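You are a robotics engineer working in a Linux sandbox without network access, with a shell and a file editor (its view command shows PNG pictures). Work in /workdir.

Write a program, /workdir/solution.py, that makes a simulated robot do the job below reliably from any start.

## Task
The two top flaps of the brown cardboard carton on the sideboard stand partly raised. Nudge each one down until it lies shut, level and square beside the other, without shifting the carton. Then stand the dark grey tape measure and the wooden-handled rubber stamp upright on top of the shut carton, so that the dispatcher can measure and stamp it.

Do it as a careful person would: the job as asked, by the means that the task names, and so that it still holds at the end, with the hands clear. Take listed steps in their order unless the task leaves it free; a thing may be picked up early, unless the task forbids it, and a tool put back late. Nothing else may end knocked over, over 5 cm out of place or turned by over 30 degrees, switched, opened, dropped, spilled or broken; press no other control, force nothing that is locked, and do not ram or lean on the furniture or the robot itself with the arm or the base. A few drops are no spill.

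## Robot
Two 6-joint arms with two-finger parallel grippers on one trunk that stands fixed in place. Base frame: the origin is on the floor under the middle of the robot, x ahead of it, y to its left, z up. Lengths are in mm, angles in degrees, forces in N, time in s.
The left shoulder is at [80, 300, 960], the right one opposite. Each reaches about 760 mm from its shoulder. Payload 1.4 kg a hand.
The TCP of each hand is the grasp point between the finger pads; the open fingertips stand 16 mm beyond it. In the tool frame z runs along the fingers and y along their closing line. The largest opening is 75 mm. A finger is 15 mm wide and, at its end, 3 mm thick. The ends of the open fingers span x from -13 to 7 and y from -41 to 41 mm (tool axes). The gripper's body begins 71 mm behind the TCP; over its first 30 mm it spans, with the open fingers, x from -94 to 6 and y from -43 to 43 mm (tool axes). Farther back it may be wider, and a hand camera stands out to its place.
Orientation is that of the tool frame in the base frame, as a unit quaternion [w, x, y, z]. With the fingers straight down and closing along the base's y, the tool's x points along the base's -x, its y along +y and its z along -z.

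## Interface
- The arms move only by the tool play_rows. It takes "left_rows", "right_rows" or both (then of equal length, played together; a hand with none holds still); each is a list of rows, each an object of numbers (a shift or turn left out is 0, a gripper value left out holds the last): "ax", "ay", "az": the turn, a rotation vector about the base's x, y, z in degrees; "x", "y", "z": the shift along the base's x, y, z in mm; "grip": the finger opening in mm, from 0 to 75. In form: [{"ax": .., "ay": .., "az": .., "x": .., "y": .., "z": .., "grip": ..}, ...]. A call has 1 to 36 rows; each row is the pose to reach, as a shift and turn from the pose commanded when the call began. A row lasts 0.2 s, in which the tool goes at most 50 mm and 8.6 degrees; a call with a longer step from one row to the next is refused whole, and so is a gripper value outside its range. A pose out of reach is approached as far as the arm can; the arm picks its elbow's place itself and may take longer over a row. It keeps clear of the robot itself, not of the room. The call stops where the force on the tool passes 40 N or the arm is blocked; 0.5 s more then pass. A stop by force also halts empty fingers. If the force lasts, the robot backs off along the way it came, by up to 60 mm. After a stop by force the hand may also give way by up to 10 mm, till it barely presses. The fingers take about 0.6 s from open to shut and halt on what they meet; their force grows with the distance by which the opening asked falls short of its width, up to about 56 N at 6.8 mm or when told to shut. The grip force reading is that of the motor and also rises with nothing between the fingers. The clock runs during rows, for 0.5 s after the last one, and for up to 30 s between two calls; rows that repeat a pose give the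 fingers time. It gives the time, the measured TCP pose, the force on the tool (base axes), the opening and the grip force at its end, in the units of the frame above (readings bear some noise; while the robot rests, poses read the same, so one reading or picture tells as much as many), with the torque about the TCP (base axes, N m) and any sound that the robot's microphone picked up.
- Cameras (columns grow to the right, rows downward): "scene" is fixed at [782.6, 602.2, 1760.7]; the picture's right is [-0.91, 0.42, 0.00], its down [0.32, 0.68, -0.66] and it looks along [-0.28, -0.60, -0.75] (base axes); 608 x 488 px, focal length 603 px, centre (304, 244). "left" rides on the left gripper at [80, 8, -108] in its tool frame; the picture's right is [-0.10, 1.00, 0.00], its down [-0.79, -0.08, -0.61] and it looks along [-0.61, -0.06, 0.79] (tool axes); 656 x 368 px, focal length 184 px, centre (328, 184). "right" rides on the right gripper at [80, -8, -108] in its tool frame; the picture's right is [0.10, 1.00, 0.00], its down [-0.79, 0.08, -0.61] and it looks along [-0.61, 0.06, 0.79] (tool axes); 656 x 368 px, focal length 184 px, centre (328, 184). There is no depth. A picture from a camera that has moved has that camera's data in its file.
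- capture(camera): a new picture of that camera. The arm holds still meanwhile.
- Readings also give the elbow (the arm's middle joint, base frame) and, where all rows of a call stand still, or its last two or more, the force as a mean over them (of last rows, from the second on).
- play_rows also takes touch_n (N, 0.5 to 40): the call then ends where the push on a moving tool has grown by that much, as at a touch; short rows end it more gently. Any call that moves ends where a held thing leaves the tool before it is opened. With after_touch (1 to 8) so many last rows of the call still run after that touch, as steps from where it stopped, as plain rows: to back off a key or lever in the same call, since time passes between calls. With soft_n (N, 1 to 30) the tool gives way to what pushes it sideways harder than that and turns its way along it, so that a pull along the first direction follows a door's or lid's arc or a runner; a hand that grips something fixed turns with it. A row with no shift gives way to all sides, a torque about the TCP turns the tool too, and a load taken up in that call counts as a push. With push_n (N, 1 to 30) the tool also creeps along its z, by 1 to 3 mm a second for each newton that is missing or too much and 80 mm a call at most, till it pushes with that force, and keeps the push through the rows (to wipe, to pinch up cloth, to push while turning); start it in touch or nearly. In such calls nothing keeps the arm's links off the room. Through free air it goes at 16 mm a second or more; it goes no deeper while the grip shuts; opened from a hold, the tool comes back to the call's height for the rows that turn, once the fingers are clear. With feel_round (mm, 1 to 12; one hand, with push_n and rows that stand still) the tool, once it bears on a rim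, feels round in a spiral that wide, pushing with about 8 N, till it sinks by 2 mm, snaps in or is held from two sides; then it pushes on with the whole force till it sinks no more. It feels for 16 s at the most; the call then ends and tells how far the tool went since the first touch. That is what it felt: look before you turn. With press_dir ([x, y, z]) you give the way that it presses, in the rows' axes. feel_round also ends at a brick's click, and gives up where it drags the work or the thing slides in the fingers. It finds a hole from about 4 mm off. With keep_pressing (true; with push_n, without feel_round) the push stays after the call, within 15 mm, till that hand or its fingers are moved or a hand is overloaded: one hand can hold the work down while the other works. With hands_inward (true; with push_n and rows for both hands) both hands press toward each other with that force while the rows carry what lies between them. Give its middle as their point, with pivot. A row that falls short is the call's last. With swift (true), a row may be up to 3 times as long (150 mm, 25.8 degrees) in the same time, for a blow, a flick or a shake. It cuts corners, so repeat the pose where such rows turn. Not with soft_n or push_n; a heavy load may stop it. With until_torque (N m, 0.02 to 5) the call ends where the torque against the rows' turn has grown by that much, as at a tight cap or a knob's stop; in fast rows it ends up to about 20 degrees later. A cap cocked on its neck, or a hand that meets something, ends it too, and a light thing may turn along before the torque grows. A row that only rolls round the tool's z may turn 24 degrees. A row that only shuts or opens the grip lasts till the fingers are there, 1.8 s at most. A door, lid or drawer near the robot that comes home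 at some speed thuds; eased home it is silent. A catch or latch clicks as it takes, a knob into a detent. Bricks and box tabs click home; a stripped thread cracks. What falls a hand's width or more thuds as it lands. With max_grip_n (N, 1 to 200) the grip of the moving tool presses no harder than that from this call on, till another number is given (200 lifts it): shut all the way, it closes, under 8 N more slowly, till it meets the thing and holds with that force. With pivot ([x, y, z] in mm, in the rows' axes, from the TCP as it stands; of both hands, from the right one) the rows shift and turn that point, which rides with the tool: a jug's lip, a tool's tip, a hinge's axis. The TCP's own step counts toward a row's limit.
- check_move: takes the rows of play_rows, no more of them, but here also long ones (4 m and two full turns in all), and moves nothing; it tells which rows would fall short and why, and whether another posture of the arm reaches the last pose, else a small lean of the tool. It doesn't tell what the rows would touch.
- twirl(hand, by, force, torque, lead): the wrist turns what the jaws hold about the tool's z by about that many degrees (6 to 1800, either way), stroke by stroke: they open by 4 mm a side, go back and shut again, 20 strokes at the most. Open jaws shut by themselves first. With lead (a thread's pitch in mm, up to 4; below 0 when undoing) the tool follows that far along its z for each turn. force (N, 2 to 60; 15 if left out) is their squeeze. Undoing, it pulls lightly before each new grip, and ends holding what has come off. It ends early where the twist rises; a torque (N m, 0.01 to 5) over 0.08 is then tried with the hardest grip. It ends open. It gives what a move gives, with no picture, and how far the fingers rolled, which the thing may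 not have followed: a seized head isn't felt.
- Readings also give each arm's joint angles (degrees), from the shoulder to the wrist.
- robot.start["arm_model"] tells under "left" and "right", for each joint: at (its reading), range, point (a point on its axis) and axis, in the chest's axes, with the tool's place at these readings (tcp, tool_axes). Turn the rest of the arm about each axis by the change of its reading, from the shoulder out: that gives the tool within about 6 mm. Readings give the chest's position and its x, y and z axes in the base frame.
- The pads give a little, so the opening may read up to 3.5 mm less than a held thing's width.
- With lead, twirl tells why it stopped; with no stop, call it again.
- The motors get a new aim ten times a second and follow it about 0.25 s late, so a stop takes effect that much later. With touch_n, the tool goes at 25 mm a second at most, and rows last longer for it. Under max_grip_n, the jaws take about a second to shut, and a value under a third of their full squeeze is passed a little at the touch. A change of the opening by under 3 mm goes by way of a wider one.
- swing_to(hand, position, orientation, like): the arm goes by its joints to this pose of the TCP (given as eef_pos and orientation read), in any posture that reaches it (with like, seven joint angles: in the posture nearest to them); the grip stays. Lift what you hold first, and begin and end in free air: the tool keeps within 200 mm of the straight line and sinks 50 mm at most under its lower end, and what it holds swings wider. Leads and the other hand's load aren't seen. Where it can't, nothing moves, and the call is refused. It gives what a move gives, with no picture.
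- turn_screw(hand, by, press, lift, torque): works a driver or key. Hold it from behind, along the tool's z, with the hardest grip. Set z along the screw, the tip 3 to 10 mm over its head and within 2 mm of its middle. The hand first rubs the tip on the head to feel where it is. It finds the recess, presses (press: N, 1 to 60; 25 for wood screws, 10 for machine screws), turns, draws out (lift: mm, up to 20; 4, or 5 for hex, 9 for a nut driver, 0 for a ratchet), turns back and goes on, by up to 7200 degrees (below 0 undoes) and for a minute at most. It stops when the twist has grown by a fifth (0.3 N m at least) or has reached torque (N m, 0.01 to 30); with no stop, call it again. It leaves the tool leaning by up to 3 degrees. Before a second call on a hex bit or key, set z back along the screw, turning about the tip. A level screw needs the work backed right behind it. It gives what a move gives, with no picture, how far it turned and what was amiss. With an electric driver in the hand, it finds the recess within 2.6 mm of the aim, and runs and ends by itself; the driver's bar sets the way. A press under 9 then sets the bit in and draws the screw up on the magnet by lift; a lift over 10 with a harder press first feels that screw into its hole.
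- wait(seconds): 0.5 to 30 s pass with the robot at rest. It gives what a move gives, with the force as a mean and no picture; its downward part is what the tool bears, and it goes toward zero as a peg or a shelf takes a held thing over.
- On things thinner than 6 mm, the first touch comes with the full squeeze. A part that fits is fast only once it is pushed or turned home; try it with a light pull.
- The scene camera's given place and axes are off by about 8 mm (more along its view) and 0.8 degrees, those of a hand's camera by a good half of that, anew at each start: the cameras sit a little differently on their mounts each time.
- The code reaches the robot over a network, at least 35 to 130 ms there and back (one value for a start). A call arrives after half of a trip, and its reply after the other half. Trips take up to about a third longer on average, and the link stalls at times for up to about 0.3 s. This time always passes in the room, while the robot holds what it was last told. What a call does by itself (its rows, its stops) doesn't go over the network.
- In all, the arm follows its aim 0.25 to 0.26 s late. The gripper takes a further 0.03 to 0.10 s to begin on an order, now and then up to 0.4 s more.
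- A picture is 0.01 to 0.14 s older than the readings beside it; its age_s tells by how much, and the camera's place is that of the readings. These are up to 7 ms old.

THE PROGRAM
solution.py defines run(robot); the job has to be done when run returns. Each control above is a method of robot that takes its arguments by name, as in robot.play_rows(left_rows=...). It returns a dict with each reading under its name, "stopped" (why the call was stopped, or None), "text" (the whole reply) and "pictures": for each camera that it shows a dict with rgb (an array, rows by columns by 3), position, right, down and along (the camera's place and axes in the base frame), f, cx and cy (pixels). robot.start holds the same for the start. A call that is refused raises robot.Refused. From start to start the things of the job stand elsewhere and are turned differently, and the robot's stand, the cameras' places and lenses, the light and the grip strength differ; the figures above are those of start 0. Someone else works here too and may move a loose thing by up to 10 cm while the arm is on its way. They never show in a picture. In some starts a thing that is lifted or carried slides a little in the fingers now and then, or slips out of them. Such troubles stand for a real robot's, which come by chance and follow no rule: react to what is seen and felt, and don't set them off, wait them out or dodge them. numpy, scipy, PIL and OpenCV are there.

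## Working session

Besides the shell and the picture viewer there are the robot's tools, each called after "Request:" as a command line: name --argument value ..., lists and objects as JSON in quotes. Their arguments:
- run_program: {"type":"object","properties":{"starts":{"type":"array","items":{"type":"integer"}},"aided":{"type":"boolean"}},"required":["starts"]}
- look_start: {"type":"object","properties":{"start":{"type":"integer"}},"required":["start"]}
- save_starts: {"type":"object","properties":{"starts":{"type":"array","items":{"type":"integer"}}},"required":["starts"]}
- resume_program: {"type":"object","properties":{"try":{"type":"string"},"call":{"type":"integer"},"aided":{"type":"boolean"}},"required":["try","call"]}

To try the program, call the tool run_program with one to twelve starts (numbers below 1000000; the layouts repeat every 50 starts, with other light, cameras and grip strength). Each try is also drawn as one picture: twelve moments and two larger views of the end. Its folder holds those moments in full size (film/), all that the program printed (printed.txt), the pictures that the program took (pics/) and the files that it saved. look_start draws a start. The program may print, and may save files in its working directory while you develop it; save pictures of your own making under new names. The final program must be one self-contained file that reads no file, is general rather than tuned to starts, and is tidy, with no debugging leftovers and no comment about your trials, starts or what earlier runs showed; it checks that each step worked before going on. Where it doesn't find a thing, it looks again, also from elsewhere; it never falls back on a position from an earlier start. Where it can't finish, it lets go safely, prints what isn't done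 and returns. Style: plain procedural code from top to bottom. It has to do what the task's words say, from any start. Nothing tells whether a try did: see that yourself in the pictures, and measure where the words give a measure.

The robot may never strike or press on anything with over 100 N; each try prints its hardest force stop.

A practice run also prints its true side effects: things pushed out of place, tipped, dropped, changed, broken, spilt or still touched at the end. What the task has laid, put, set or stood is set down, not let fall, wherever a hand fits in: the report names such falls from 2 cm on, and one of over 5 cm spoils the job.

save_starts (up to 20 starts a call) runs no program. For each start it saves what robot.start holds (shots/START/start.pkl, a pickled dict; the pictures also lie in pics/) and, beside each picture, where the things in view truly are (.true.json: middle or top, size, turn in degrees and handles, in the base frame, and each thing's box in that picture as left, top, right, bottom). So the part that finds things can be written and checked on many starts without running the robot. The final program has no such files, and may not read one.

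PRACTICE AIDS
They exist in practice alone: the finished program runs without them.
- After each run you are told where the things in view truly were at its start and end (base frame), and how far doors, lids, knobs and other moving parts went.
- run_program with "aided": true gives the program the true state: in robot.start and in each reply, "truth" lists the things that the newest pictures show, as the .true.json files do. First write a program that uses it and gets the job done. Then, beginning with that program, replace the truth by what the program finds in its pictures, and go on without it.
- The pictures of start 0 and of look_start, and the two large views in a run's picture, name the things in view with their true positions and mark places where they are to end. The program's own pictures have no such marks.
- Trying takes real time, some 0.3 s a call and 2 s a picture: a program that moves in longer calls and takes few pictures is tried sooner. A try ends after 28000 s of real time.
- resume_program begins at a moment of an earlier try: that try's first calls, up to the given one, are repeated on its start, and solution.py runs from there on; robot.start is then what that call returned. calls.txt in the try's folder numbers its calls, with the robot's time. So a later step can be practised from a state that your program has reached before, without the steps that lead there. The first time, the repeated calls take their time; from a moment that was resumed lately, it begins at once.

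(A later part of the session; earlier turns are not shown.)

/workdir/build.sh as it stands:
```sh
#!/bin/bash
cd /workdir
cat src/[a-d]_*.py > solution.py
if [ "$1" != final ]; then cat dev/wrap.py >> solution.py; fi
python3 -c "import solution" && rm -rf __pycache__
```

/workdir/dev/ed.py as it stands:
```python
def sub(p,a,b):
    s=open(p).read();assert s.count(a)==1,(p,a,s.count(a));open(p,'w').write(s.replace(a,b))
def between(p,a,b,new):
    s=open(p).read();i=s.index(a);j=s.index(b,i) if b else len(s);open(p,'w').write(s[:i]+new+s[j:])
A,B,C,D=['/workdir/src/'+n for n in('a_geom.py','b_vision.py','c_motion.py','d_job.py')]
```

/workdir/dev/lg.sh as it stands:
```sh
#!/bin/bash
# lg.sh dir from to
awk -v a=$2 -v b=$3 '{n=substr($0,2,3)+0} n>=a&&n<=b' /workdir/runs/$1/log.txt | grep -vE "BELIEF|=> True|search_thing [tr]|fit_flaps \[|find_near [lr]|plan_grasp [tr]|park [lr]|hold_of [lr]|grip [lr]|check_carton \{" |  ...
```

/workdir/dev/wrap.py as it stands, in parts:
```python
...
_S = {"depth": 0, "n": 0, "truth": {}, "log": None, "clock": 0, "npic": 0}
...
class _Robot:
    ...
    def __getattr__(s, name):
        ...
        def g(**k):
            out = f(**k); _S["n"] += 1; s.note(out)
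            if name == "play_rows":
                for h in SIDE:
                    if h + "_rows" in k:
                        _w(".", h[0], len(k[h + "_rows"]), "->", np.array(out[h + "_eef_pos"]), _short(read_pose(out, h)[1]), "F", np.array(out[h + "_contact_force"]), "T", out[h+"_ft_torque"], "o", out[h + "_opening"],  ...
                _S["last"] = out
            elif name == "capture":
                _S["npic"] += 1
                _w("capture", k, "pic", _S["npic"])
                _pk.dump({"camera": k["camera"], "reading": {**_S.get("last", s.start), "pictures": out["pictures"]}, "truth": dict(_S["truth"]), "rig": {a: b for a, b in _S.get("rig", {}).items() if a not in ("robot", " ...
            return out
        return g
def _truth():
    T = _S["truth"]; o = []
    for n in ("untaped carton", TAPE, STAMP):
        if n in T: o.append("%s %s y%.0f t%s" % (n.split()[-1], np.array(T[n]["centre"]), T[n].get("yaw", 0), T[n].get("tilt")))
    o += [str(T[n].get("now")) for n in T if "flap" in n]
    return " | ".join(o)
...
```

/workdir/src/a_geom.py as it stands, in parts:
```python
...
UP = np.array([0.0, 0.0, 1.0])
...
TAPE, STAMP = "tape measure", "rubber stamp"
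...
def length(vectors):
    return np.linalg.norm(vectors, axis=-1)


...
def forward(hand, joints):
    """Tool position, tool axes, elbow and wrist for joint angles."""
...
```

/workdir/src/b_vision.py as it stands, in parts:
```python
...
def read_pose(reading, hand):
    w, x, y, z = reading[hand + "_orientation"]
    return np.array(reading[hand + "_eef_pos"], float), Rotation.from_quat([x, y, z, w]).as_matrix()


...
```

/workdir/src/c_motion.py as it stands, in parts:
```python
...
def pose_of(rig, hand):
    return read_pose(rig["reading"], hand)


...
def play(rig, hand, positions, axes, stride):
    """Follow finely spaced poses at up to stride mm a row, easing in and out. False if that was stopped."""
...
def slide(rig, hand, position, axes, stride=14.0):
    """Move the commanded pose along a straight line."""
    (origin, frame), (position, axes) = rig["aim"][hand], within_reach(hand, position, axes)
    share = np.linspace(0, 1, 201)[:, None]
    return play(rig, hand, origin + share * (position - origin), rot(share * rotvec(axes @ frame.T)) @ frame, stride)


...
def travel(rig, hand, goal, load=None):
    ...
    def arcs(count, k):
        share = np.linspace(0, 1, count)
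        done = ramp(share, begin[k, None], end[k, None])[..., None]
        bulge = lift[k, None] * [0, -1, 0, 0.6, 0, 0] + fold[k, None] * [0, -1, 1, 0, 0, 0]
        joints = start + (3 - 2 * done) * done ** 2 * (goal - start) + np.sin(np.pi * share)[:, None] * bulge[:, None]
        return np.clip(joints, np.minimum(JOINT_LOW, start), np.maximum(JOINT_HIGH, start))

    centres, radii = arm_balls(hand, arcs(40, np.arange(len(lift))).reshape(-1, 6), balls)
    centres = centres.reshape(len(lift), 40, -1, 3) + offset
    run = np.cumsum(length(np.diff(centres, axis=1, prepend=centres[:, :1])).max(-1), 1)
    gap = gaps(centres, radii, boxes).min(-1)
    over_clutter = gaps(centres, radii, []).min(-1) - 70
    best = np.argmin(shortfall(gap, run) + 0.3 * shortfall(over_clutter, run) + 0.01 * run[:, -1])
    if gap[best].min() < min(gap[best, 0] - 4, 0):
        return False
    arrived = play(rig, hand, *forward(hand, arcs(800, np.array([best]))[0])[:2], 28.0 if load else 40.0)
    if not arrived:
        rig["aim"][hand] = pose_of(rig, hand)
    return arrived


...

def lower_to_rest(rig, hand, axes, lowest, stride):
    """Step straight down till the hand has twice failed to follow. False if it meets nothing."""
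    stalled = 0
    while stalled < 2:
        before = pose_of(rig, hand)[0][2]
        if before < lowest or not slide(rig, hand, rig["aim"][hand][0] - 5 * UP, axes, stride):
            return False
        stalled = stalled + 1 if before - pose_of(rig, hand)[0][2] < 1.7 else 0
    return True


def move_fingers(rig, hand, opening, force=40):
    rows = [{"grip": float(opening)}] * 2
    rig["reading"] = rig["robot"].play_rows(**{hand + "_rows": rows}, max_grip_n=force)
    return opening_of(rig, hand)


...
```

Request:
run_program --starts '[19,20,21,22,23,24,25,26,27,28,29,30]' --aided true

```text
start 19: the program ran to its end; ended at 118 s after 74 calls; force stops 0; side effects: none; picture: runs/009_start19/film.png
truly, at the start (base frame, mm): untaped carton front flap middle [520.0, 100.0, 1076.0], turned to 34.8 degrees (shut 0.0, open 170.0); untaped carton back flap middle [414.0, 44.0, 1076.0], turned to 34.9 degrees (shut 0.0, open 170.0); tape measure middle [529.0, -167.0, 953.0], turned 38.0 degrees; untaped carton middle [467.0, 72.0, 983.0], turned 118.0 degrees; rubber stamp middle [496.0, 306.0, 959.0], turned 145.0 degrees; bolt box middle [399.0, 93.0, 954.0], turned 118.0 degrees; pin box middle [455.0, -13.0, 954.0], turned 118.0 degrees; right case latch middle [437.0, 627.0, 934.0], turned to 100.0 degrees (shut 0.0, open 100.0); hex socket middle [620.0, 610.0, 936.0], turned -90.0 degrees
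truly, at the end (base frame, mm): untaped carton front flap middle [512.0, 96.0, 1048.0], turned to -0.0 degrees (shut 0.0, open 170.0); untaped carton back flap middle [422.0, 48.0, 1048.0], turned to -0.0 degrees (shut 0.0, open 170.0); tape measure middle [508.0, 13.0, 1083.0], turned 36.0 degrees; untaped carton middle [467.0, 72.0, 983.0], turned 118.0 degrees; rubber stamp middle [426.0, 91.0, 1089.0], turned 147.0 degrees; right case latch middle [437.0, 627.0, 934.0], turned to 100.0 degrees (shut 0.0, open 100.0)
truly, parts that move: untaped carton front flap turns from 0 (shut) to 170 (open) degrees: 34.8 at the start, -0 to 34.8 on the way, -0 at the end; untaped carton back flap turns from 0 (shut) to 170 (open) degrees: 34.9 at the start, -0 to 34.9 on the way, -0 at the end; right case latch turns from 0 (shut) to 100 (open) degrees: 100 at the start, 100 to 100 on the way, 100 at the end
[(np.True_, np.True_), (np.True_, np.True_)] []
clock 117 calls 74

start 20: the program ran to its end; ended at 124 s after 79 calls; force stops 0; side effects: none; picture: runs/009_start20/film.png
truly, at the start (base frame, mm): untaped carton front flap middle [485.0, 183.0, 1076.0], turned to 34.8 degrees (shut 0.0, open 170.0); untaped carton back flap middle [479.0, 65.0, 1076.0], turned to 34.8 degrees (shut 0.0, open 170.0); tape measure middle [498.0, -209.0, 953.0], turned 15.0 degrees; untaped carton middle [482.0, 124.0, 983.0], turned 177.0 degrees; rubber stamp middle [462.0, 417.0, 959.0], turned -170.0 degrees; bolt box middle [430.0, 77.0, 954.0], turned 177.0 degrees; pin box middle [549.0, 71.0, 954.0], turned 177.0 degrees; right case latch middle [437.0, 627.0, 934.0], turned to 100.0 degrees (shut 0.0, open 100.0)
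truly, at the end (base frame, mm): untaped carton front flap middle [485.0, 174.0, 1048.0], turned to -0.0 degrees (shut 0.0, open 170.0); untaped carton back flap middle [479.0, 74.0, 1048.0], turned to -0.0 degrees (shut 0.0, open 170.0); tape measure middle [450.0, 99.0, 1083.0], turned 45.0 degrees; untaped carton middle [482.0, 124.0, 983.0], turned 177.0 degrees; rubber stamp middle [558.0, 153.0, 1089.0], turned 156.0 degrees
truly, parts that move: untaped carton front flap turns from 0 (shut) to 170 (open) degrees: 34.8 at the start, -0 to 34.8 on the way, -0 at the end; untaped carton back flap turns from 0 (shut) to 170 (open) degrees: 34.8 at the start, -0 to 34.8 on the way, -0 at the end; right case latch turns from 0 (shut) to 100 (open) degrees: 100 at the start, 100 to 100 on the way, 100 at the end; left case latch turns from 0 (shut) to 100 (open) degrees: 100 at the start, 100 to 100 on the way, 100 at the end
[(np.True_, np.True_), (np.True_, np.True_)] []
clock 123 calls 79

start 21: the program ran to its end; ended at 122 s after 81 calls; force stops 0; side effects: none; picture: runs/009_start21/film.png
truly, at the start (base frame, mm): untaped carton front flap middle [535.0, -9.0, 1076.0], turned to 34.8 degrees (shut 0.0, open 170.0); untaped carton back flap middle [529.0, 109.0, 1076.0], turned to 34.9 degrees (shut 0.0, open 170.0); tape measure middle [664.0, -219.0, 953.0], turned -114.0 degrees; untaped carton middle [532.0, 50.0, 983.0], turned 3.0 degrees; rubber stamp middle [580.0, 208.0, 959.0], turned -151.0 degrees; pin box middle [460.0, 96.0, 954.0], turned 3.0 degrees; bolt box middle [579.0, 102.0, 954.0], turned 3.0 degrees; right case latch middle [537.0, 577.0, 934.0], turned to 100.0 degrees (shut 0.0, open 100.0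); fourth sideboard door middle [421.0, 280.0, 477.0], turned to 0.0 degrees (shut 0.0, open 100.0)
truly, at the end (base frame, mm): untaped carton front flap middle [535.0, 0.0, 1048.0], turned to -0.0 degrees (shut 0.0, open 170.0); untaped carton back flap middle [529.0, 100.0, 1048.0], turned to -0.0 degrees (shut 0.0, open 170.0); tape measure middle [556.0, 21.0, 1083.0], turned -146.0 degrees; untaped carton middle [532.0, 50.0, 983.0], turned 3.0 degrees; rubber stamp middle [457.0, 73.0, 1089.0], turned -139.0 degrees; right case latch middle [537.0, 577.0, 934.0], turned to 100.0 degrees (shut 0.0, open 100.0)
truly, parts that move: untaped carton front flap turns from 0 (shut) to 170 (open) degrees: 34.8 at the start, -0 to 34.8 on the way, -0 at the end; untaped carton back flap turns from 0 (shut) to 170 (open) degrees: 34.9 at the start, -0 to 34.9 on the way, -0 at the end; right case latch turns from 0 (shut) to 100 (open) degrees: 100 at the start, 100 to 100 on the way, 100 at the end; fourth sideboard door turns from 0 (shut) to 100 (open) degrees: 0 at the start, 0 to 0 on the way, 0 at the end
[(np.True_, np.True_), (np.True_, np.True_)] []
clock 121 calls 81

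start 22: the program ran to its end; ended at 126 s after 78 calls; force stops 0; side effects: none; picture: runs/009_start22/film.png
truly, at the start (base frame, mm): untaped carton front flap middle [472.0, 55.0, 1076.0], turned to 34.8 degrees (shut 0.0, open 170.0); untaped carton back flap middle [514.0, -57.0, 1076.0], turned to 34.8 degrees (shut 0.0, open 170.0); tape measure middle [566.0, -315.0, 953.0], turned 120.0 degrees; untaped carton middle [493.0, -1.0, 983.0], turned -159.0 degrees; rubber stamp middle [532.0, 308.0, 959.0], turned 48.0 degrees; right case latch middle [437.0, 577.0, 934.0], turned to 100.0 degrees (shut 0.0, open 100.0); bolt box middle [464.0, -65.0, 954.0], turned -159.0 degrees; pin box middle [576.0, -23.0, 954.0], turned -159.0 degrees
truly, at the end (base frame, mm): untaped carton front flap middle [475.0, 46.0, 1048.0], turned to -0.0 degrees (shut 0.0, open 170.0); untaped carton back flap middle [511.0, -48.0, 1048.0], turned to -0.0 degrees (shut 0.0, open 170.0); tape measure middle [534.0, -15.0, 1083.0], turned -151.0 degrees; untaped carton middle [493.0, -1.0, 983.0], turned -159.0 degrees; rubber stamp middle [417.0, 1.0, 1089.0], turned 7.0 degrees; right case latch middle [437.0, 577.0, 934.0], turned to 100.0 degrees (shut 0.0, open 100.0)
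truly, parts that move: untaped carton front flap turns from 0 (shut) to 170 (open) degrees: 34.8 at the start, -0 to 34.8 on the way, -0 at the end; untaped carton back flap turns from 0 (shut) to 170 (open) degrees: 34.8 at the start, -0 to 34.8 on the way, -0 at the end; right case latch turns from 0 (shut) to 100 (open) degrees: 100 at the start, 100 to 100 on the way, 100 at the end; tool case lid turns from 180 (shut) to 0 (open) degrees: -0 at the start, -0 to -0 on the way, -0 at the end
[(np.True_, np.True_), (np.True_, np.True_)] []
clock 126 calls 78

start 23: the program ran to its end; ended at 146 s after 99 calls; force stops 0; side effects: none; picture: runs/009_start23/film.png
truly, at the start (base frame, mm): untaped carton front flap middle [513.0, 13.0, 1076.0], turned to 34.8 degrees (shut 0.0, open 170.0); untaped carton back flap middle [621.0, 63.0, 1076.0], turned to 34.9 degrees (shut 0.0, open 170.0); tape measure middle [577.0, -254.0, 953.0], turned -79.0 degrees; untaped carton middle [567.0, 38.0, 983.0], turned -65.0 degrees; rubber stamp middle [640.0, 277.0, 959.0], turned 74.0 degrees; pin box middle [583.0, 123.0, 954.0], turned -65.0 degrees; right case latch middle [587.0, 627.0, 934.0], turned to 100.0 degrees (shut 0.0, open 100.0); bolt box middle [633.0, 14.0, 954.0], turned -65.0 degrees; fourth sideboard door middle [471.0, 330.0, 477.0], turned to 0.0 degrees (shut 0.0, open 100.0)
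truly, at the end (base frame, mm): untaped carton front flap middle [521.0, 17.0, 1048.0], turned to -0.0 degrees (shut 0.0, open 170.0); untaped carton back flap middle [613.0, 59.0, 1048.0], turned to -0.0 degrees (shut 0.0, open 170.0); tape measure middle [557.0, -49.0, 1083.0], turned 27.0 degrees; untaped carton middle [567.0, 38.0, 983.0], turned -65.0 degrees; rubber stamp middle [521.0, 69.0, 1089.0], turned 73.0 degrees
truly, parts that move: untaped carton front flap turns from 0 (shut) to 170 (open) degrees: 34.8 at the start, -0 to 34.8 on the way, -0 at the end; untaped carton back flap turns from 0 (shut) to 170 (open) degrees: 34.9 at the start, -0 to 34.9 on the way, -0 at the end; right case latch turns from 0 (shut) to 100 (open) degrees: 100 at the start, 100 to 100 on the way, 100 at the end; fourth sideboard door turns from 0 (shut) to 100 (open) degrees: 0 at the start, 0 to 0 on the way, 0 at the end
[(np.True_, np.True_), (np.True_, np.True_)] []
clock 146 calls 99

start 24: the program ran to its end; ended at 122 s after 76 calls; force stops 0; side effects: none; picture: runs/009_start24/film.png
truly, at the start (base frame, mm): untaped carton front flap middle [678.0, -79.0, 1076.0], turned to 34.8 degrees (shut 0.0, open 170.0); untaped carton back flap middle [564.0, -47.0, 1076.0], turned to 34.9 degrees (shut 0.0, open 170.0); tape measure middle [513.0, -375.0, 953.0], turned 82.0 degrees; untaped carton middle [621.0, -63.0, 983.0], turned 75.0 degrees; rubber stamp middle [610.0, 289.0, 959.0], turned -38.0 degrees; right case latch middle [437.0, 577.0, 934.0], turned to 100.0 degrees (shut 0.0, open 100.0); hex socket middle [620.0, 560.0, 936.0], turned -90.0 degrees; bolt box middle [586.0, -2.0, 954.0], turned 75.0 degrees
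truly, at the end (base frame, mm): untaped carton front flap middle [670.0, -76.0, 1048.0], turned to -0.0 degrees (shut 0.0, open 170.0); untaped carton back flap middle [572.0, -50.0, 1048.0], turned to -0.0 degrees (shut 0.0, open 170.0); tape measure middle [567.0, -128.0, 1083.0], turned 19.0 degrees; untaped carton middle [621.0, -63.0, 983.0], turned 75.0 degrees; rubber stamp middle [604.0, 21.0, 1089.0], turned -64.0 degrees
truly, parts that move: untaped carton front flap turns from 0 (shut) to 170 (open) degrees: 34.8 at the start, -0 to 34.8 on the way, -0 at the end; untaped carton back flap turns from 0 (shut) to 170 (open) degrees: 34.9 at the start, -0 to 34.9 on the way, -0 at the end; right case latch turns from 0 (shut) to 100 (open) degrees: 100 at the start, 100 to 100 on the way, 100 at the end; tool case lid turns from 180 (shut) to 0 (open) degrees: -0 at the start, -0 to -0 on the way, -0 at the end
[(np.True_, np.True_), (np.False_, np.True_)] []
clock 121 calls 76

start 25: the program ran to its end; ended at 129 s after 79 calls; force stops 0; side effects: none; picture: runs/009_start25/film.png
truly, at the start (base frame, mm): untaped carton front flap middle [572.0, -65.0, 1076.0], turned to 34.8 degrees (shut 0.0, open 170.0); untaped carton back flap middle [468.0, -9.0, 1076.0], turned to 34.9 degrees (shut 0.0, open 170.0); tape measure middle [569.0, -262.0, 953.0], turned 76.0 degrees; untaped carton middle [520.0, -37.0, 983.0], turned 61.0 degrees; rubber stamp middle [431.0, 207.0, 959.0], turned -119.0 degrees; right case latch middle [437.0, 577.0, 934.0], turned to 100.0 degrees (shut 0.0, open 100.0); bolt box middle [500.0, 31.0, 954.0], turned 61.0 degrees; pin box middle [443.0, -75.0, 954.0], turned 61.0 degrees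; hex socket middle [620.0, 560.0, 936.0], turned -90.0 degrees
truly, at the end (base frame, mm): untaped carton front flap middle [564.0, -61.0, 1048.0], turned to -0.0 degrees (shut 0.0, open 170.0); untaped carton back flap middle [476.0, -13.0, 1048.0], turned to -0.0 degrees (shut 0.0, open 170.0); tape measure middle [521.0, -99.0, 1083.0], turned 25.0 degrees; untaped carton middle [520.0, -37.0, 983.0], turned 62.0 degrees; rubber stamp middle [513.0, 16.0, 1089.0], turned -133.0 degrees; right case latch middle [437.0, 577.0, 934.0], turned to 100.0 degrees (shut 0.0, open 100.0); pin box middle [443.0, -75.0, 954.0], turned 62.0 degrees; hex socket middle [620.0, 560.0, 936.0], turned -90.0 degrees
truly, parts that move: untaped carton front flap turns from 0 (shut) to 170 (open) degrees: 34.8 at the start, -0 to 34.8 on the way, -0 at the end; untaped carton back flap turns from 0 (shut) to 170 (open) degrees: 34.9 at the start, -0 to 34.9 on the way, -0 at the end; right case latch turns from 0 (shut) to 100 (open) degrees: 100 at the start, 100 to 100 on the way, 100 at the end
[(np.True_, np.True_), (np.False_, np.True_)] []
clock 128 calls 79

start 26: the program ran to its end; ended at 150 s after 98 calls; force stops 0; side effects: none; picture: runs/009_start26/film.png
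truly, at the start (base frame, mm): untaped carton front flap middle [483.0, -134.0, 1076.0], turned to 34.8 degrees (shut 0.0, open 170.0); untaped carton back flap middle [513.0, -18.0, 1076.0], turned to 34.9 degrees (shut 0.0, open 170.0); tape measure middle [558.0, -308.0, 953.0], turned 96.0 degrees; untaped carton middle [498.0, -76.0, 983.0], turned -14.0 degrees; rubber stamp middle [403.0, 204.0, 959.0], turned -82.0 degrees; right case latch middle [437.0, 527.0, 934.0], turned to 100.0 degrees (shut 0.0, open 100.0); tool case middle [560.0, 615.0, 937.0], turned -90.0 degrees; bolt box middle [559.0, -40.0, 954.0], turned -14.0 degrees; left case latch middle [437.0, 703.0, 934.0], turned to 100.0 degrees (shut 0.0, open 100.0)
truly, at the end (base frame, mm): untaped carton front flap middle [485.0, -125.0, 1048.0], turned to -0.0 degrees (shut 0.0, open 170.0); untaped carton back flap middle [511.0, -27.0, 1048.0], turned to -0.0 degrees (shut 0.0, open 170.0); tape measure middle [554.0, -119.0, 1083.0], turned -160.0 degrees; untaped carton middle [498.0, -76.0, 983.0], turned -14.0 degrees; rubber stamp middle [454.0, -34.0, 1089.0], turned -105.0 degrees
truly, parts that move: untaped carton front flap turns from 0 (shut) to 170 (open) degrees: 34.8 at the start, -0 to 34.8 on the way, -0 at the end; untaped carton back flap turns from 0 (shut) to 170 (open) degrees: 34.9 at the start, -0 to 34.9 on the way, -0 at the end; right case latch turns from 0 (shut) to 100 (open) degrees: 100 at the start, 100 to 100 on the way, 100 at the end; left case latch turns from 0 (shut) to 100 (open) degrees: 100 at the start, 100 to 100 on the way, 100 at the end
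[(np.True_, np.True_), (np.True_, np.True_)] []
clock 150 calls 98

start 27: the program ran to its end; ended at 129 s after 80 calls; force stops 0; side effects: none; picture: runs/009_start27/film.png
truly, at the start (base frame, mm): untaped carton front flap middle [390.0, -46.0, 1076.0], turned to 34.8 degrees (shut 0.0, open 170.0); untaped carton back flap middle [502.0, -84.0, 1076.0], turned to 34.9 degrees (shut 0.0, open 170.0); tape measure middle [521.0, -378.0, 953.0], turned -151.0 degrees; untaped carton middle [446.0, -65.0, 983.0], turned -109.0 degrees; rubber stamp middle [408.0, 166.0, 959.0], turned 128.0 degrees; right case latch middle [437.0, 527.0, 934.0], turned to 100.0 degrees (shut 0.0, open 100.0); pin box middle [516.0, -14.0, 954.0], turned -109.0 degrees; tool case middle [560.0, 615.0, 937.0], turned -90.0 degrees; left case latch middle [437.0, 703.0, 934.0], turned to 100.0 degrees (shut 0.0, open 100.0)
truly, at the end (base frame, mm): untaped carton front flap middle [398.0, -49.0, 1048.0], turned to -0.0 degrees (shut 0.0, open 170.0); untaped carton back flap middle [494.0, -81.0, 1048.0], turned to -0.0 degrees (shut 0.0, open 170.0); tape measure middle [462.0, -142.0, 1083.0], turned -159.0 degrees; untaped carton middle [446.0, -65.0, 983.0], turned -108.0 degrees; rubber stamp middle [429.0, -33.0, 1089.0], turned 102.0 degrees; hex socket middle [650.0, 540.0, 936.0], turned -90.0 degrees; tool case middle [560.0, 615.0, 937.0], turned -90.0 degrees
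truly, parts that move: untaped carton front flap turns from 0 (shut) to 170 (open) degrees: 34.8 at the start, -0 to 34.8 on the way, -0 at the end; untaped carton back flap turns from 0 (shut) to 170 (open) degrees: 34.9 at the start, -0 to 34.9 on the way, -0 at the end; right case latch turns from 0 (shut) to 100 (open) degrees: 100 at the start, 100 to 100 on the way, 100 at the end; left case latch turns from 0 (shut) to 100 (open) degrees: 100 at the start, 100 to 100 on the way, 100 at the end
[(np.True_, np.True_), (np.False_, np.True_)] []
clock 128 calls 80

start 28: the program ran to its end; ended at 106 s after 72 calls; force stops 0; side effects: none; picture: runs/009_start28/film.png
truly, at the start (base frame, mm): untaped carton front flap middle [633.0, -66.0, 1076.0], turned to 34.8 degrees (shut 0.0, open 170.0); untaped carton back flap middle [651.0, 52.0, 1076.0], turned to 34.9 degrees (shut 0.0, open 170.0); tape measure middle [669.0, -195.0, 953.0], turned -159.0 degrees; untaped carton middle [642.0, -7.0, 983.0], turned -9.0 degrees; rubber stamp middle [571.0, 191.0, 959.0], turned 49.0 degrees; right case latch middle [487.0, 577.0, 934.0], turned to 100.0 degrees (shut 0.0, open 100.0); pin box middle [580.0, 53.0, 954.0], turned -9.0 degrees
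truly, at the end (base frame, mm): untaped carton front flap middle [635.0, -57.0, 1048.0], turned to -0.0 degrees (shut 0.0, open 170.0); untaped carton back flap middle [649.0, 43.0, 1048.0], turned to -0.0 degrees (shut 0.0, open 170.0); tape measure middle [591.0, -46.0, 1083.0], turned -155.0 degrees; untaped carton middle [642.0, -7.0, 983.0], turned -8.0 degrees; rubber stamp middle [582.0, 49.0, 1089.0], turned 35.0 degrees; pin box middle [580.0, 53.0, 954.0], turned -8.0 degrees
truly, parts that move: untaped carton front flap turns from 0 (shut) to 170 (open) degrees: 34.8 at the start, 0 to 34.8 on the way, -0 at the end; untaped carton back flap turns from 0 (shut) to 170 (open) degrees: 34.9 at the start, -0 to 34.9 on the way, -0 at the end; right case latch turns from 0 (shut) to 100 (open) degrees: 100 at the start, 100 to 100 on the way, 100 at the end
[(np.True_, np.True_), (np.True_, np.True_)] []
clock 106 calls 72

start 29: the program ran to its end; ended at 123 s after 79 calls; force stops 0; side effects: none; picture: runs/009_start29/film.png
truly, at the start (base frame, mm): untaped carton front flap middle [463.0, 75.0, 1076.0], turned to 34.8 degrees (shut 0.0, open 170.0); untaped carton back flap middle [571.0, 127.0, 1076.0], turned to 34.9 degrees (shut 0.0, open 170.0); tape measure middle [556.0, -301.0, 953.0], turned -45.0 degrees; untaped carton middle [517.0, 101.0, 983.0], turned -65.0 degrees; rubber stamp middle [591.0, 320.0, 959.0], turned -101.0 degrees; pin box middle [532.0, 186.0, 954.0], turned -65.0 degrees; right case latch middle [437.0, 577.0, 934.0], turned to 100.0 degrees (shut 0.0, open 100.0); bolt box middle [584.0, 77.0, 954.0], turned -65.0 degrees; hex socket middle [620.0, 560.0, 936.0], turned -90.0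 degrees
truly, at the end (base frame, mm): untaped carton front flap middle [471.0, 79.0, 1048.0], turned to -0.0 degrees (shut 0.0, open 170.0); untaped carton back flap middle [563.0, 123.0, 1048.0], turned to -0.0 degrees (shut 0.0, open 170.0); tape measure middle [516.0, 22.0, 1083.0], turned 34.0 degrees; untaped carton middle [517.0, 101.0, 983.0], turned -64.0 degrees; rubber stamp middle [542.0, 128.0, 1089.0], turned -79.0 degrees; right case latch middle [437.0, 577.0, 934.0], turned to 100.0 degrees (shut 0.0, open 100.0); hex socket middle [620.0, 560.0, 936.0], turned -90.0 degrees
truly, parts that move: untaped carton front flap turns from 0 (shut) to 170 (open) degrees: 34.8 at the start, -0 to 34.8 on the way, -0 at the end; untaped carton back flap turns from 0 (shut) to 170 (open) degrees: 34.9 at the start, -0 to 34.9 on the way, -0 at the end; right case latch turns from 0 (shut) to 100 (open) degrees: 100 at the start, 100 to 100 on the way, 100 at the end; tool case lid turns from 180 (shut) to 0 (open) degrees: -0 at the start, -0 to -0 on the way, -0 at the end; left case latch turns from 0 (shut) to 100 (open) degrees: 100 at the start, 100 to 100 on the way, 100 at the end
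[(np.True_, np.True_), (np.True_, np.True_)] []
clock 122 calls 79

start 30: the program ran to its end; ended at 194 s after 124 calls; force stops 0; side effects: none; picture: runs/009_start30/film.png
truly, at the start (base frame, mm): untaped carton front flap middle [640.0, -35.0, 1076.0], turned to 34.8 degrees (shut 0.0, open 170.0); untaped carton back flap middle [656.0, 83.0, 1076.0], turned to 34.9 degrees (shut 0.0, open 170.0); tape measure middle [531.0, -267.0, 953.0], turned 55.0 degrees; untaped carton middle [648.0, 24.0, 983.0], turned -8.0 degrees; rubber stamp middle [560.0, 287.0, 959.0], turned 41.0 degrees; right case latch middle [587.0, 527.0, 934.0], turned to 100.0 degrees (shut 0.0, open 100.0); fourth sideboard door middle [471.0, 230.0, 477.0], turned to 0.0 degrees (shut 0.0, open 100.0)
truly, at the end (base frame, mm): untaped carton front flap middle [641.0, -26.0, 1048.0], turned to -0.0 degrees (shut 0.0, open 170.0); untaped carton back flap middle [655.0, 74.0, 1048.0], turned to -0.0 degrees (shut 0.0, open 170.0); tape measure middle [586.0, -29.0, 1083.0], turned 32.0 degrees; untaped carton middle [648.0, 24.0, 983.0], turned -8.0 degrees; rubber stamp middle [610.0, 64.0, 1089.0], turned 21.0 degrees; right case latch middle [587.0, 527.0, 934.0], turned to 100.0 degrees (shut 0.0, open 100.0)
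truly, parts that move: untaped carton front flap turns from 0 (shut) to 170 (open) degrees: 34.8 at the start, -0 to 34.8 on the way, -0 at the end; untaped carton back flap turns from 0 (shut) to 170 (open) degrees: 34.9 at the start, -0 to 34.9 on the way, -0 at the end; right case latch turns from 0 (shut) to 100 (open) degrees: 100 at the start, 100 to 100 on the way, 100 at the end; fourth sideboard door turns from 0 (shut) to 100 (open) degrees: 0 at the start, 0 to 0 on the way, 0 at the end; left case latch turns from 0 (shut) to 100 (open) degrees: 100 at the start, 100 to 100 on the way, 100 at the end; tool case lid turns from 180 (shut) to 0 (open) degrees: -0 at the start, -0 to -0 on the way, -0 at the end
[(np.False_, np.False_), (np.True_, np.True_)] []
clock 193 calls 124
```

```bash
cd /workdir && python3 dev/sum.py $(ls -dv runs/009*)
```

```text
009_start19 .82 .82 F nc7 F .87 .86 .77 A:r/75/T g32 g54 <me@46 -21 180 130 -2 0> .76 .89 .79 nc55 .69 A:l/75/T g30 g52 <st@69 -70 -215 130 2 0> .59 .87 .56
009_start20 .94 .88 F *13 F *26 .90 .78 .76 A:r/75/T g32 g54 <me@52 -48 308 130 30 0> .71 .86 .82 .77 A:l/75/T g29 g52 <st@74 96 -264 130 326 0> .70 .66 .47
009_start21 .75 .82 F F *25 .84 .84 .76 A:r/75/T g32 g54 <me@53 -108 240 130 -32 0> .68 .58 g60 .59 .54 A:l/60/T g29 g52 <st@76 -123 -135 130 12 0> .51 .77 .54
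009_start22 .86 .78 F *11 F *24 nc31 .87 nc33 .79 nc36 .80 A:r/75/T g32 g54 <me@48 -32 300 130 -271 0> .69 .90 .87 .75 A:l/75/T g29 g52 <st@73 -115 -307 130 -41 0> .72 .95 .53
009_start23 .69 .57 F *12 F *23 .70 .67 nc36 .64 A:r/75/F g32 g54 <me@50 3 -4 0 88 0> .84 .85 g75 .82 .74 A:r/75/T g32 g54 <me@71 -23 209 130 18 0> .80 .89 .82 .77 A:l/75/T g29 g52 <st@94 -119 -208 130 -1 0> .66 .83 .56
009_start24 .93 .88 F *13 F .69 .76 .77 A:r/75/T g32 g54 <me@50 54 247 130 -63 0> .84 .64 .60 .57 A:l/75/T g28 nc64 <st@65 -16 -260 164 -26 2> g52 <st@71 10 -8 -34 0 -2> .44 .83 .21 !find_near@76
009_start25 .70 .87 F *13 F *27 .88 .81 .67 A:r/75/T g32 g54 <me@52 -48 163 130 -51 0> .85 .78 .78 .71 A:l/75/T g29 g52 <st@74 82 -191 130 -14 0> .63 .74 .38 !find_near@79
009_start26 .84 .89 F *11 F *24 .84 .74 .71 A:r/75/F g32 g54 <me@49 9 1 0 -275 0> .90 .90 g75 .83 .80 A:r/75/T g32 g54 <me@70 -13 188 130 19 -1> .76 .81 .78 .70 A:l/75/T g29 g52 <st@93 51 -238 130 -23 0> .54 .72 .61
009_start27 .84 .78 F *12 F *24 .91 .80 .76 A:r/75/T g32 g54 <me@51 -59 236 130 -8 0> .82 .88 .87 .76 A:l/75/T g29 g52 <st@75 21 -199 130 -26 0> .66 .81 .39 !find_near@80
009_start28 .70 .78 F *11 F *23 .90 .86 .78 A:r/75/T g32 g54 <me@46 -78 149 130 4 0> .80 .90 .80 .75 A:l/75/T g30 nc60 <st@61 6 -138 173 -14 1> g52 <st@67 5 -4 -43 0 -1> .68 .78 .55
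009_start29 .94 .83 F *12 F *24 nc30 .76 nc33 .83 nc36 .82 A:r/75/T g32 g54 <me@50 -40 323 130 79 0> .81 .79 g60 .74 .70 A:l/60/T g29 g52 <st@74 -49 -192 130 22 0> .60 .89 .58
009_start30 .88 .71 F nc9 *10 F nc18 *23 .84 .81 .68 A:r/75/T g32 STOP@40: stopped in row 14 (right hand): the arm !travel@40 !carry_to_carton@40 g54 <me@45 55 238 130 -23 0> !move_thing@45 ANEW@47 .51 .62 !plan_grasp@50 A:None ANEW@52 .50 .63 .58 nc60 .49 !find_near@60 A:None ANEW@64 .50 .61 nc70 .53 !find_near@70 A:None ANEW@72 .51 .61 nc78 .50 !find_near@78 A:None ANEW@80 .50 .63 nc86 .52 !find_near@86 A:None ANEW@88 .50 .62 nc94 .49 !find_near@94 A:None ANEW@96 .50 .58 .85 .80 .71 A:l/75/T g30 g52 <st@119 50 -223 130 -20 0> .72 .00 !find_near@123 .56
```

```bash
cd /workdir && dev/lg.sh 009_start30 37 52; grep -n STOP runs/009_start30/log.txt | cut -c1-500
```

```text
37 . r 2 -> [ 529.1 -265.6 984.6] A(h46 t61 r-10) F [ 0.1 -1.1 -0.4] o 75.0 
37 approach => {cost=16.48 hand=right heading=50.14 height=45.00 opening=75.00 direct=True}
37 move_thing {cost=16.48 hand=right heading=50.14 height=45.00 opening=75.00 direct=True} tape measure
37 move_fingers right 0.00
38 . r 2 -> [ 530.1 -265.6 985.9] A(h46 t61 r-10) F [-3.1 0.6 -0.7] o 32.1 
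38 move_fingers => 32.10
39 . r 5 -> [ 523.9 -265.5 1007.3] A(h48 t59 r-7) F [-3. 0.9 -5.9] o 32.1 
39 carry_to_carton {cost=16.48 hand=right heading=50.14 height=45.00 opening=75.00 direct=True} tape measure ([39.3 0. 24. ], A(h179 t57 r179)) A(h50 t57 r-0)
39 travel right [30.2 39.9 30.1 42.3 86.7 -6.3] (tape measure, arr(30, 3))
40 . r 14 -> [ 585. -12. 1131.6] A(h27 t61 r-8) F [9.3 5.1 6.2] o 32.1 STOP stopped in row 14 (right hand): the arm was blocked; the commanded pose is now the measured on
40 travel => False
40 carry_to_carton => False
40 lower_to_rest right A(h27 t61 r-8) 940.00 3.00
41 . r 3 -> [ 585.2 -11.8 1129.9] A(h27 t61 r-8) F [1.1 1.2 0.7] o 32.1 
42 . r 3 -> [ 585.9 -11.7 1129. ] A(h27 t62 r-8) F [6.7 3.8 5.5] o 32.1 
42 let_go {cost=16.48 hand=right heading=50.14 height=45.00 opening=75.00 direct=True} tape measure ([39.3 0. 24. ], A(h179 t57 r179))
42 move_fingers right 54.10
43 . r 2 -> [ 585.6 -11.4 1128.7] A(h27 t62 r-8) F [ 0.4 0.8 -0.7] o 54.0 
43 move_fingers => 54.00
44 . r 6 -> [ 563.8 -24.1 1185.4] A(h27 t65 r-8) F [-8.4 -4.8 -8.3] o 54.0 
45 . r 4 -> [ 517.7 -49.5 1198. ] A(h27 t63 r-8) F [7.6 3.9 7.9] o 54.0 
45 let_go => None
45 TRUTH carton [648. 24. 983.] y-8 t0 | measure [ 586. -29. 1083.] y32 t1 | stamp [560. 287. 959.] y41 t0 | -0.0 | -0.0
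45 move_thing => False
45 travel left [ 0. -12. 80. 75. 90. 0.]
45 travel right [ -0. -12. 80. 75. 90. 0.]
46 . r 9 -> [ 342.7 -298.7 1161. ] A(h-0 t40 r-1) F [2.7 1.2 5.6] o 54.0 
46 check_carton
46 look scene
47 capture 'scene'} pic 12
47 look => {}
47 TRUTH carton [648. 24. 983.] y-8 t0 | measure [ 586. -29. 1083.] y32 t1 | stamp [560. 287. 959.] y41 t0 | -0.0 | -0.0
47 find_anew tape measure
47 look scene
48 capture 'scene'} pic 13
48 look => {}
48 search_thing => ([445.3 380.2 920.8 89.6 -0.1 -0.1], [-0. -0. -0.], 0.51, 1.21)
48 travel right [ -9.1 -16.7 87.1 78. 100.3 -16.2]
49 . r 3 -> [ 307.5 -319.8 1140. ] A(h9 t36 r-1) F [3.3 1.2 3.9] o 54.0 
49 look right
50 capture 'right'} pic 14
50 error ([ 1.3 1.7 -17.4], R[ 2.8 7.4 -2.2])
50 look => {skew=R[ 2.8 7.4 -2.2] sees_carton=True}
50 search_thing => ([735. 526.5 920.2 114.3 -0. -0.1], [-0. 0. 0.], 0.62, 11.83)
50 TRUTH carton [648. 24. 983.] y-8 t0 | measure [ 586. -29. 1083.] y32 t1 | stamp [560. 287. 959.] y41 t0 | -0.0 | -0.0
50 approach tape measure
50 plan_grasp => None
50 approach => None
50 travel left [ 0. -12. 80. 75. 90. 0.]
50 travel right [ -0. -12. 80. 75. 90. 0.]
51 . r 3 -> [ 337.8 -299. 1159.3] A(h0 t39 r-0) F [-3.1 -0.9 -5.4] o 54.0 
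51 check_carton
51 look scene
52 capture 'scene'} pic 15
52 look => {}
52 TRUTH carton [648. 24. 983.] y-8 t0 | measure [ 586. -29. 1083.] y32 t1 | stamp [560. 287. 959.] y41 t0 | -0.0 | -0.0
52 find_anew tape measure
52 look scene
185:[ 40  74.3]         . r 14 -> [ 585.   -12.  1131.6] A(h27 t61 r-8) F [9.3 5.1 6.2] T [-0.01, 0.11, 0.02] o 32.1 g 36.4 STOP stopped in row 14 (right hand): the arm was blocked; the commanded pose is now the measured one 
```

View /workdir/runs/009_start30/film.png

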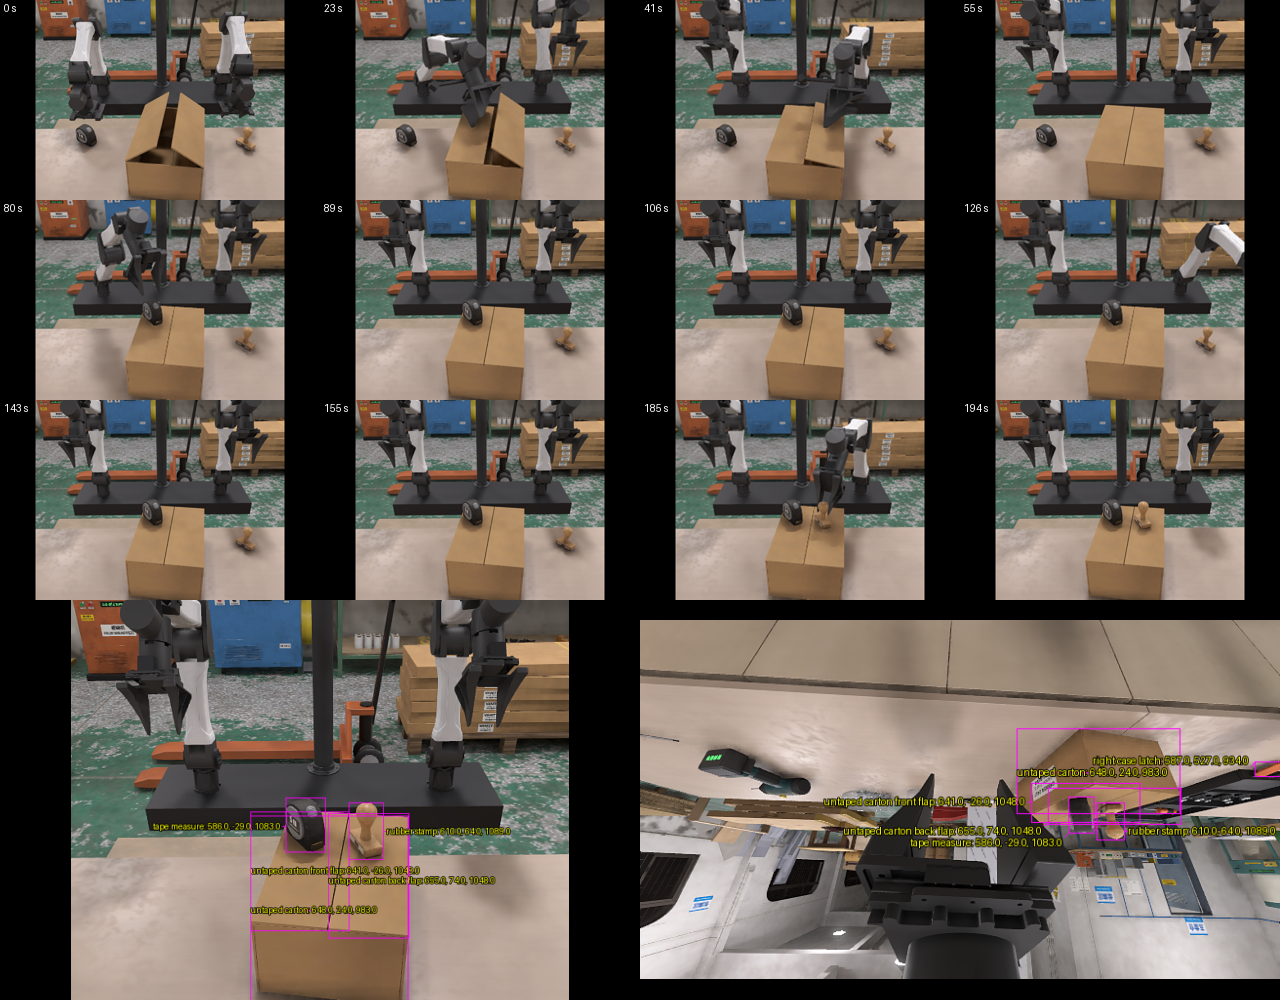

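```bash
cd /workdir && cat > dev/st.py <<'EOF'
import sys,re,numpy as np
for d in sys.argv[1:]:
    L=open(d+'/log.txt').read().splitlines();prev=None;on=False;o=[]
    for l in L:
        m=re.search(r'\. (\w) \d+ -> \[([^\]]*)\].* F \[([^\]]*)\].* o ([\d.]+)',l)
        if m:
            z=float(m.group(2).split()[2]);f=float(m.group(3).split()[2]);op=float(m.group(4))
            if on: s.append('%.0f/%.0f'%(prev[0]-z,f))
            prev=(z,f)
        elif 'lower_to_rest' in l:
            if '=>' in l: on=False;o.append(('F' if op>60 else 'T' if op>31 else 'S')+' '+' '.join(s))
            else: on=True;s=['(%.0f)'%prev[1]]
    print(d[5:].replace('start',''),' | '.join(o))
EOF
python3 dev/st.py $(ls -dv runs/009*)
```

```text
009_19 F (3) 3/3 -0/4 0/6 | F (4) 5/3 5/3 5/2 4/3 0/4 0/4 | T (0) 4/3 1/4 1/4 | S (2) 5/3 5/2 5/2 1/4 -0/4
009_20 F (4) 4/3 5/3 5/4 5/3 4/4 0/4 0/2 | F (3) 7/3 4/6 5/2 1/4 -0/4 | T (3) -3/-6 5/-8 14/2 0/3 0/5 | S (4) 7/5 3/4 1/4 0/5
009_21 F (3) 6/4 4/3 4/1 1/4 0/4 | F (4) 3/4 6/3 1/3 0/3 | T (0) -0/-0 3/-7 2/-7 9/2 1/5 0/7 | S (4) 5/4 4/3 4/4 1/5 0/6
009_22 F (4) 4/3 3/4 6/4 0/4 -0/4 | F (4) 6/3 5/4 2/3 4/3 -0/4 -0/4 | T (4) 6/4 1/2 0/4 | S (5) 5/3 4/4 4/2 5/4 1/4 0/3
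009_23 F (2) 4/2 6/3 0/3 -0/3 | F (5) 15/4 5/3 0/3 -0/5 | T (-0) 7/-1 4/0 4/0 3/-0 0/1 1/2 | T (-4) 16/1 1/3 0/3 | S (3) 6/4 4/4 0/6 1/4
009_24 F (3) 6/3 5/3 3/2 5/3 2/4 0/4 0/3 | F (-5) 13/2 10/1 1/4 0/4 | T (-7) 5/2 2/5 1/0 -0/5 | S (6) 0/5 -0/4
009_25 F (3) 4/3 5/2 6/2 3/3 3/3 0/3 0/3 | F (2) 5/4 5/2 2/4 4/3 2/2 0/4 0/3 | T (3) 1/4 1/-0 | S (7) 8/3 0/-0 0/1
009_26 F (1) 5/2 5/4 5/4 0/5 -0/6 | F (3) 4/1 3/3 5/3 1/2 0/4 | T (-0) 5/-0 7/-0 3/0 1/2 1/3 | T (-9) 10/6 1/4 -0/4 | S (-1) 5/-1 8/3 1/4 0/9
009_27 F (5) 6/3 5/5 4/3 2/6 0/4 0/6 | F (4) 4/2 4/3 5/5 0/4 0/5 | T (3) 5/1 5/1 2/2 1/5 | S (6) 4/3 4/3 2/3 1/5 0/6
009_28 F (-5) 17/3 6/4 3/6 0/5 0/5 | F (-6) 21/3 3/4 4/4 0/5 0/3 | T (-2) 16/1 1/2 1/1 | S (4) 0/5 0/4
009_29 F (4) 4/3 5/5 3/3 1/4 0/4 | F (3) 4/3 5/3 4/2 2/4 0/4 | T (-3) -2/2 5/2 2/3 1/3 0/3 | S (7) 7/5 5/4 1/4 1/5
009_30 F (-2) -1/7 0/6 | F (2) 11/3 10/4 9/2 3/-0 0/3 0/5 | T (6) 2/1 1/6 | S (2) 2/4 0/6 1/4
```

```bash
cd /workdir/dev && cat > e.py <<'EOF'
from ed import *
sub(C,'''    arrived = play(rig, hand, *forward(hand, arcs(800, np.array([best]))[0])[:2], 28.0 if load else 40.0)
    if not arrived:
        rig["aim"][hand] = pose_of(rig, hand)
    return arrived
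''','''    positions, axes = forward(hand, arcs(800, np.array([best]))[0])[:2]
    if not play(rig, hand, positions, axes, 28.0 if load else 40.0):
        rig["aim"][hand] = pose_of(rig, hand)
    return length(pose_of(rig, hand)[0] - positions[-1]) < 50
''')
between(C,'def lower_to_rest(','def move_fingers(','''def lower_to_rest(rig, hand, axes, lowest, stride):
    """Step straight down till the hand no longer follows, then ease the push. False if it meets nothing."""
    heights = [pose_of(rig, hand)[0][2]]
    while len(heights) < 4 or np.ptp(heights[-4:]) > 3.5:
        if heights[-1] < lowest or not slide(rig, hand, rig["aim"][hand][0] - 6 * UP, axes, stride):
            return bool(rig["reading"]["stopped"])
        heights.append(pose_of(rig, hand)[0][2])
    return slide(rig, hand, rig["aim"][hand][0] + 9 * UP, axes)


''')
sub('wrap.py','''"hear" in l.lower()] or "")''','''"hear" in l.lower()] or "", _held(out, h))''')
sub('wrap.py','''def _truth():''','''def _held(out, h):
    p, R = read_pose(out, h)
    for n in (TAPE, STAMP):
        t = _S["truth"].get(n)
        if t and out[h + "_opening"] < 45 and length(np.array(t["centre"]) - p) < 70:
            return "HELD %s z%d t%s" % (((np.array(t["centre"]) - p) @ R).round(), t["centre"][2], t.get("tilt"))
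    return ""
def _truth():''')
EOF
python3 e.py; cd ..; ./build.sh
```

```text
(no output)
```

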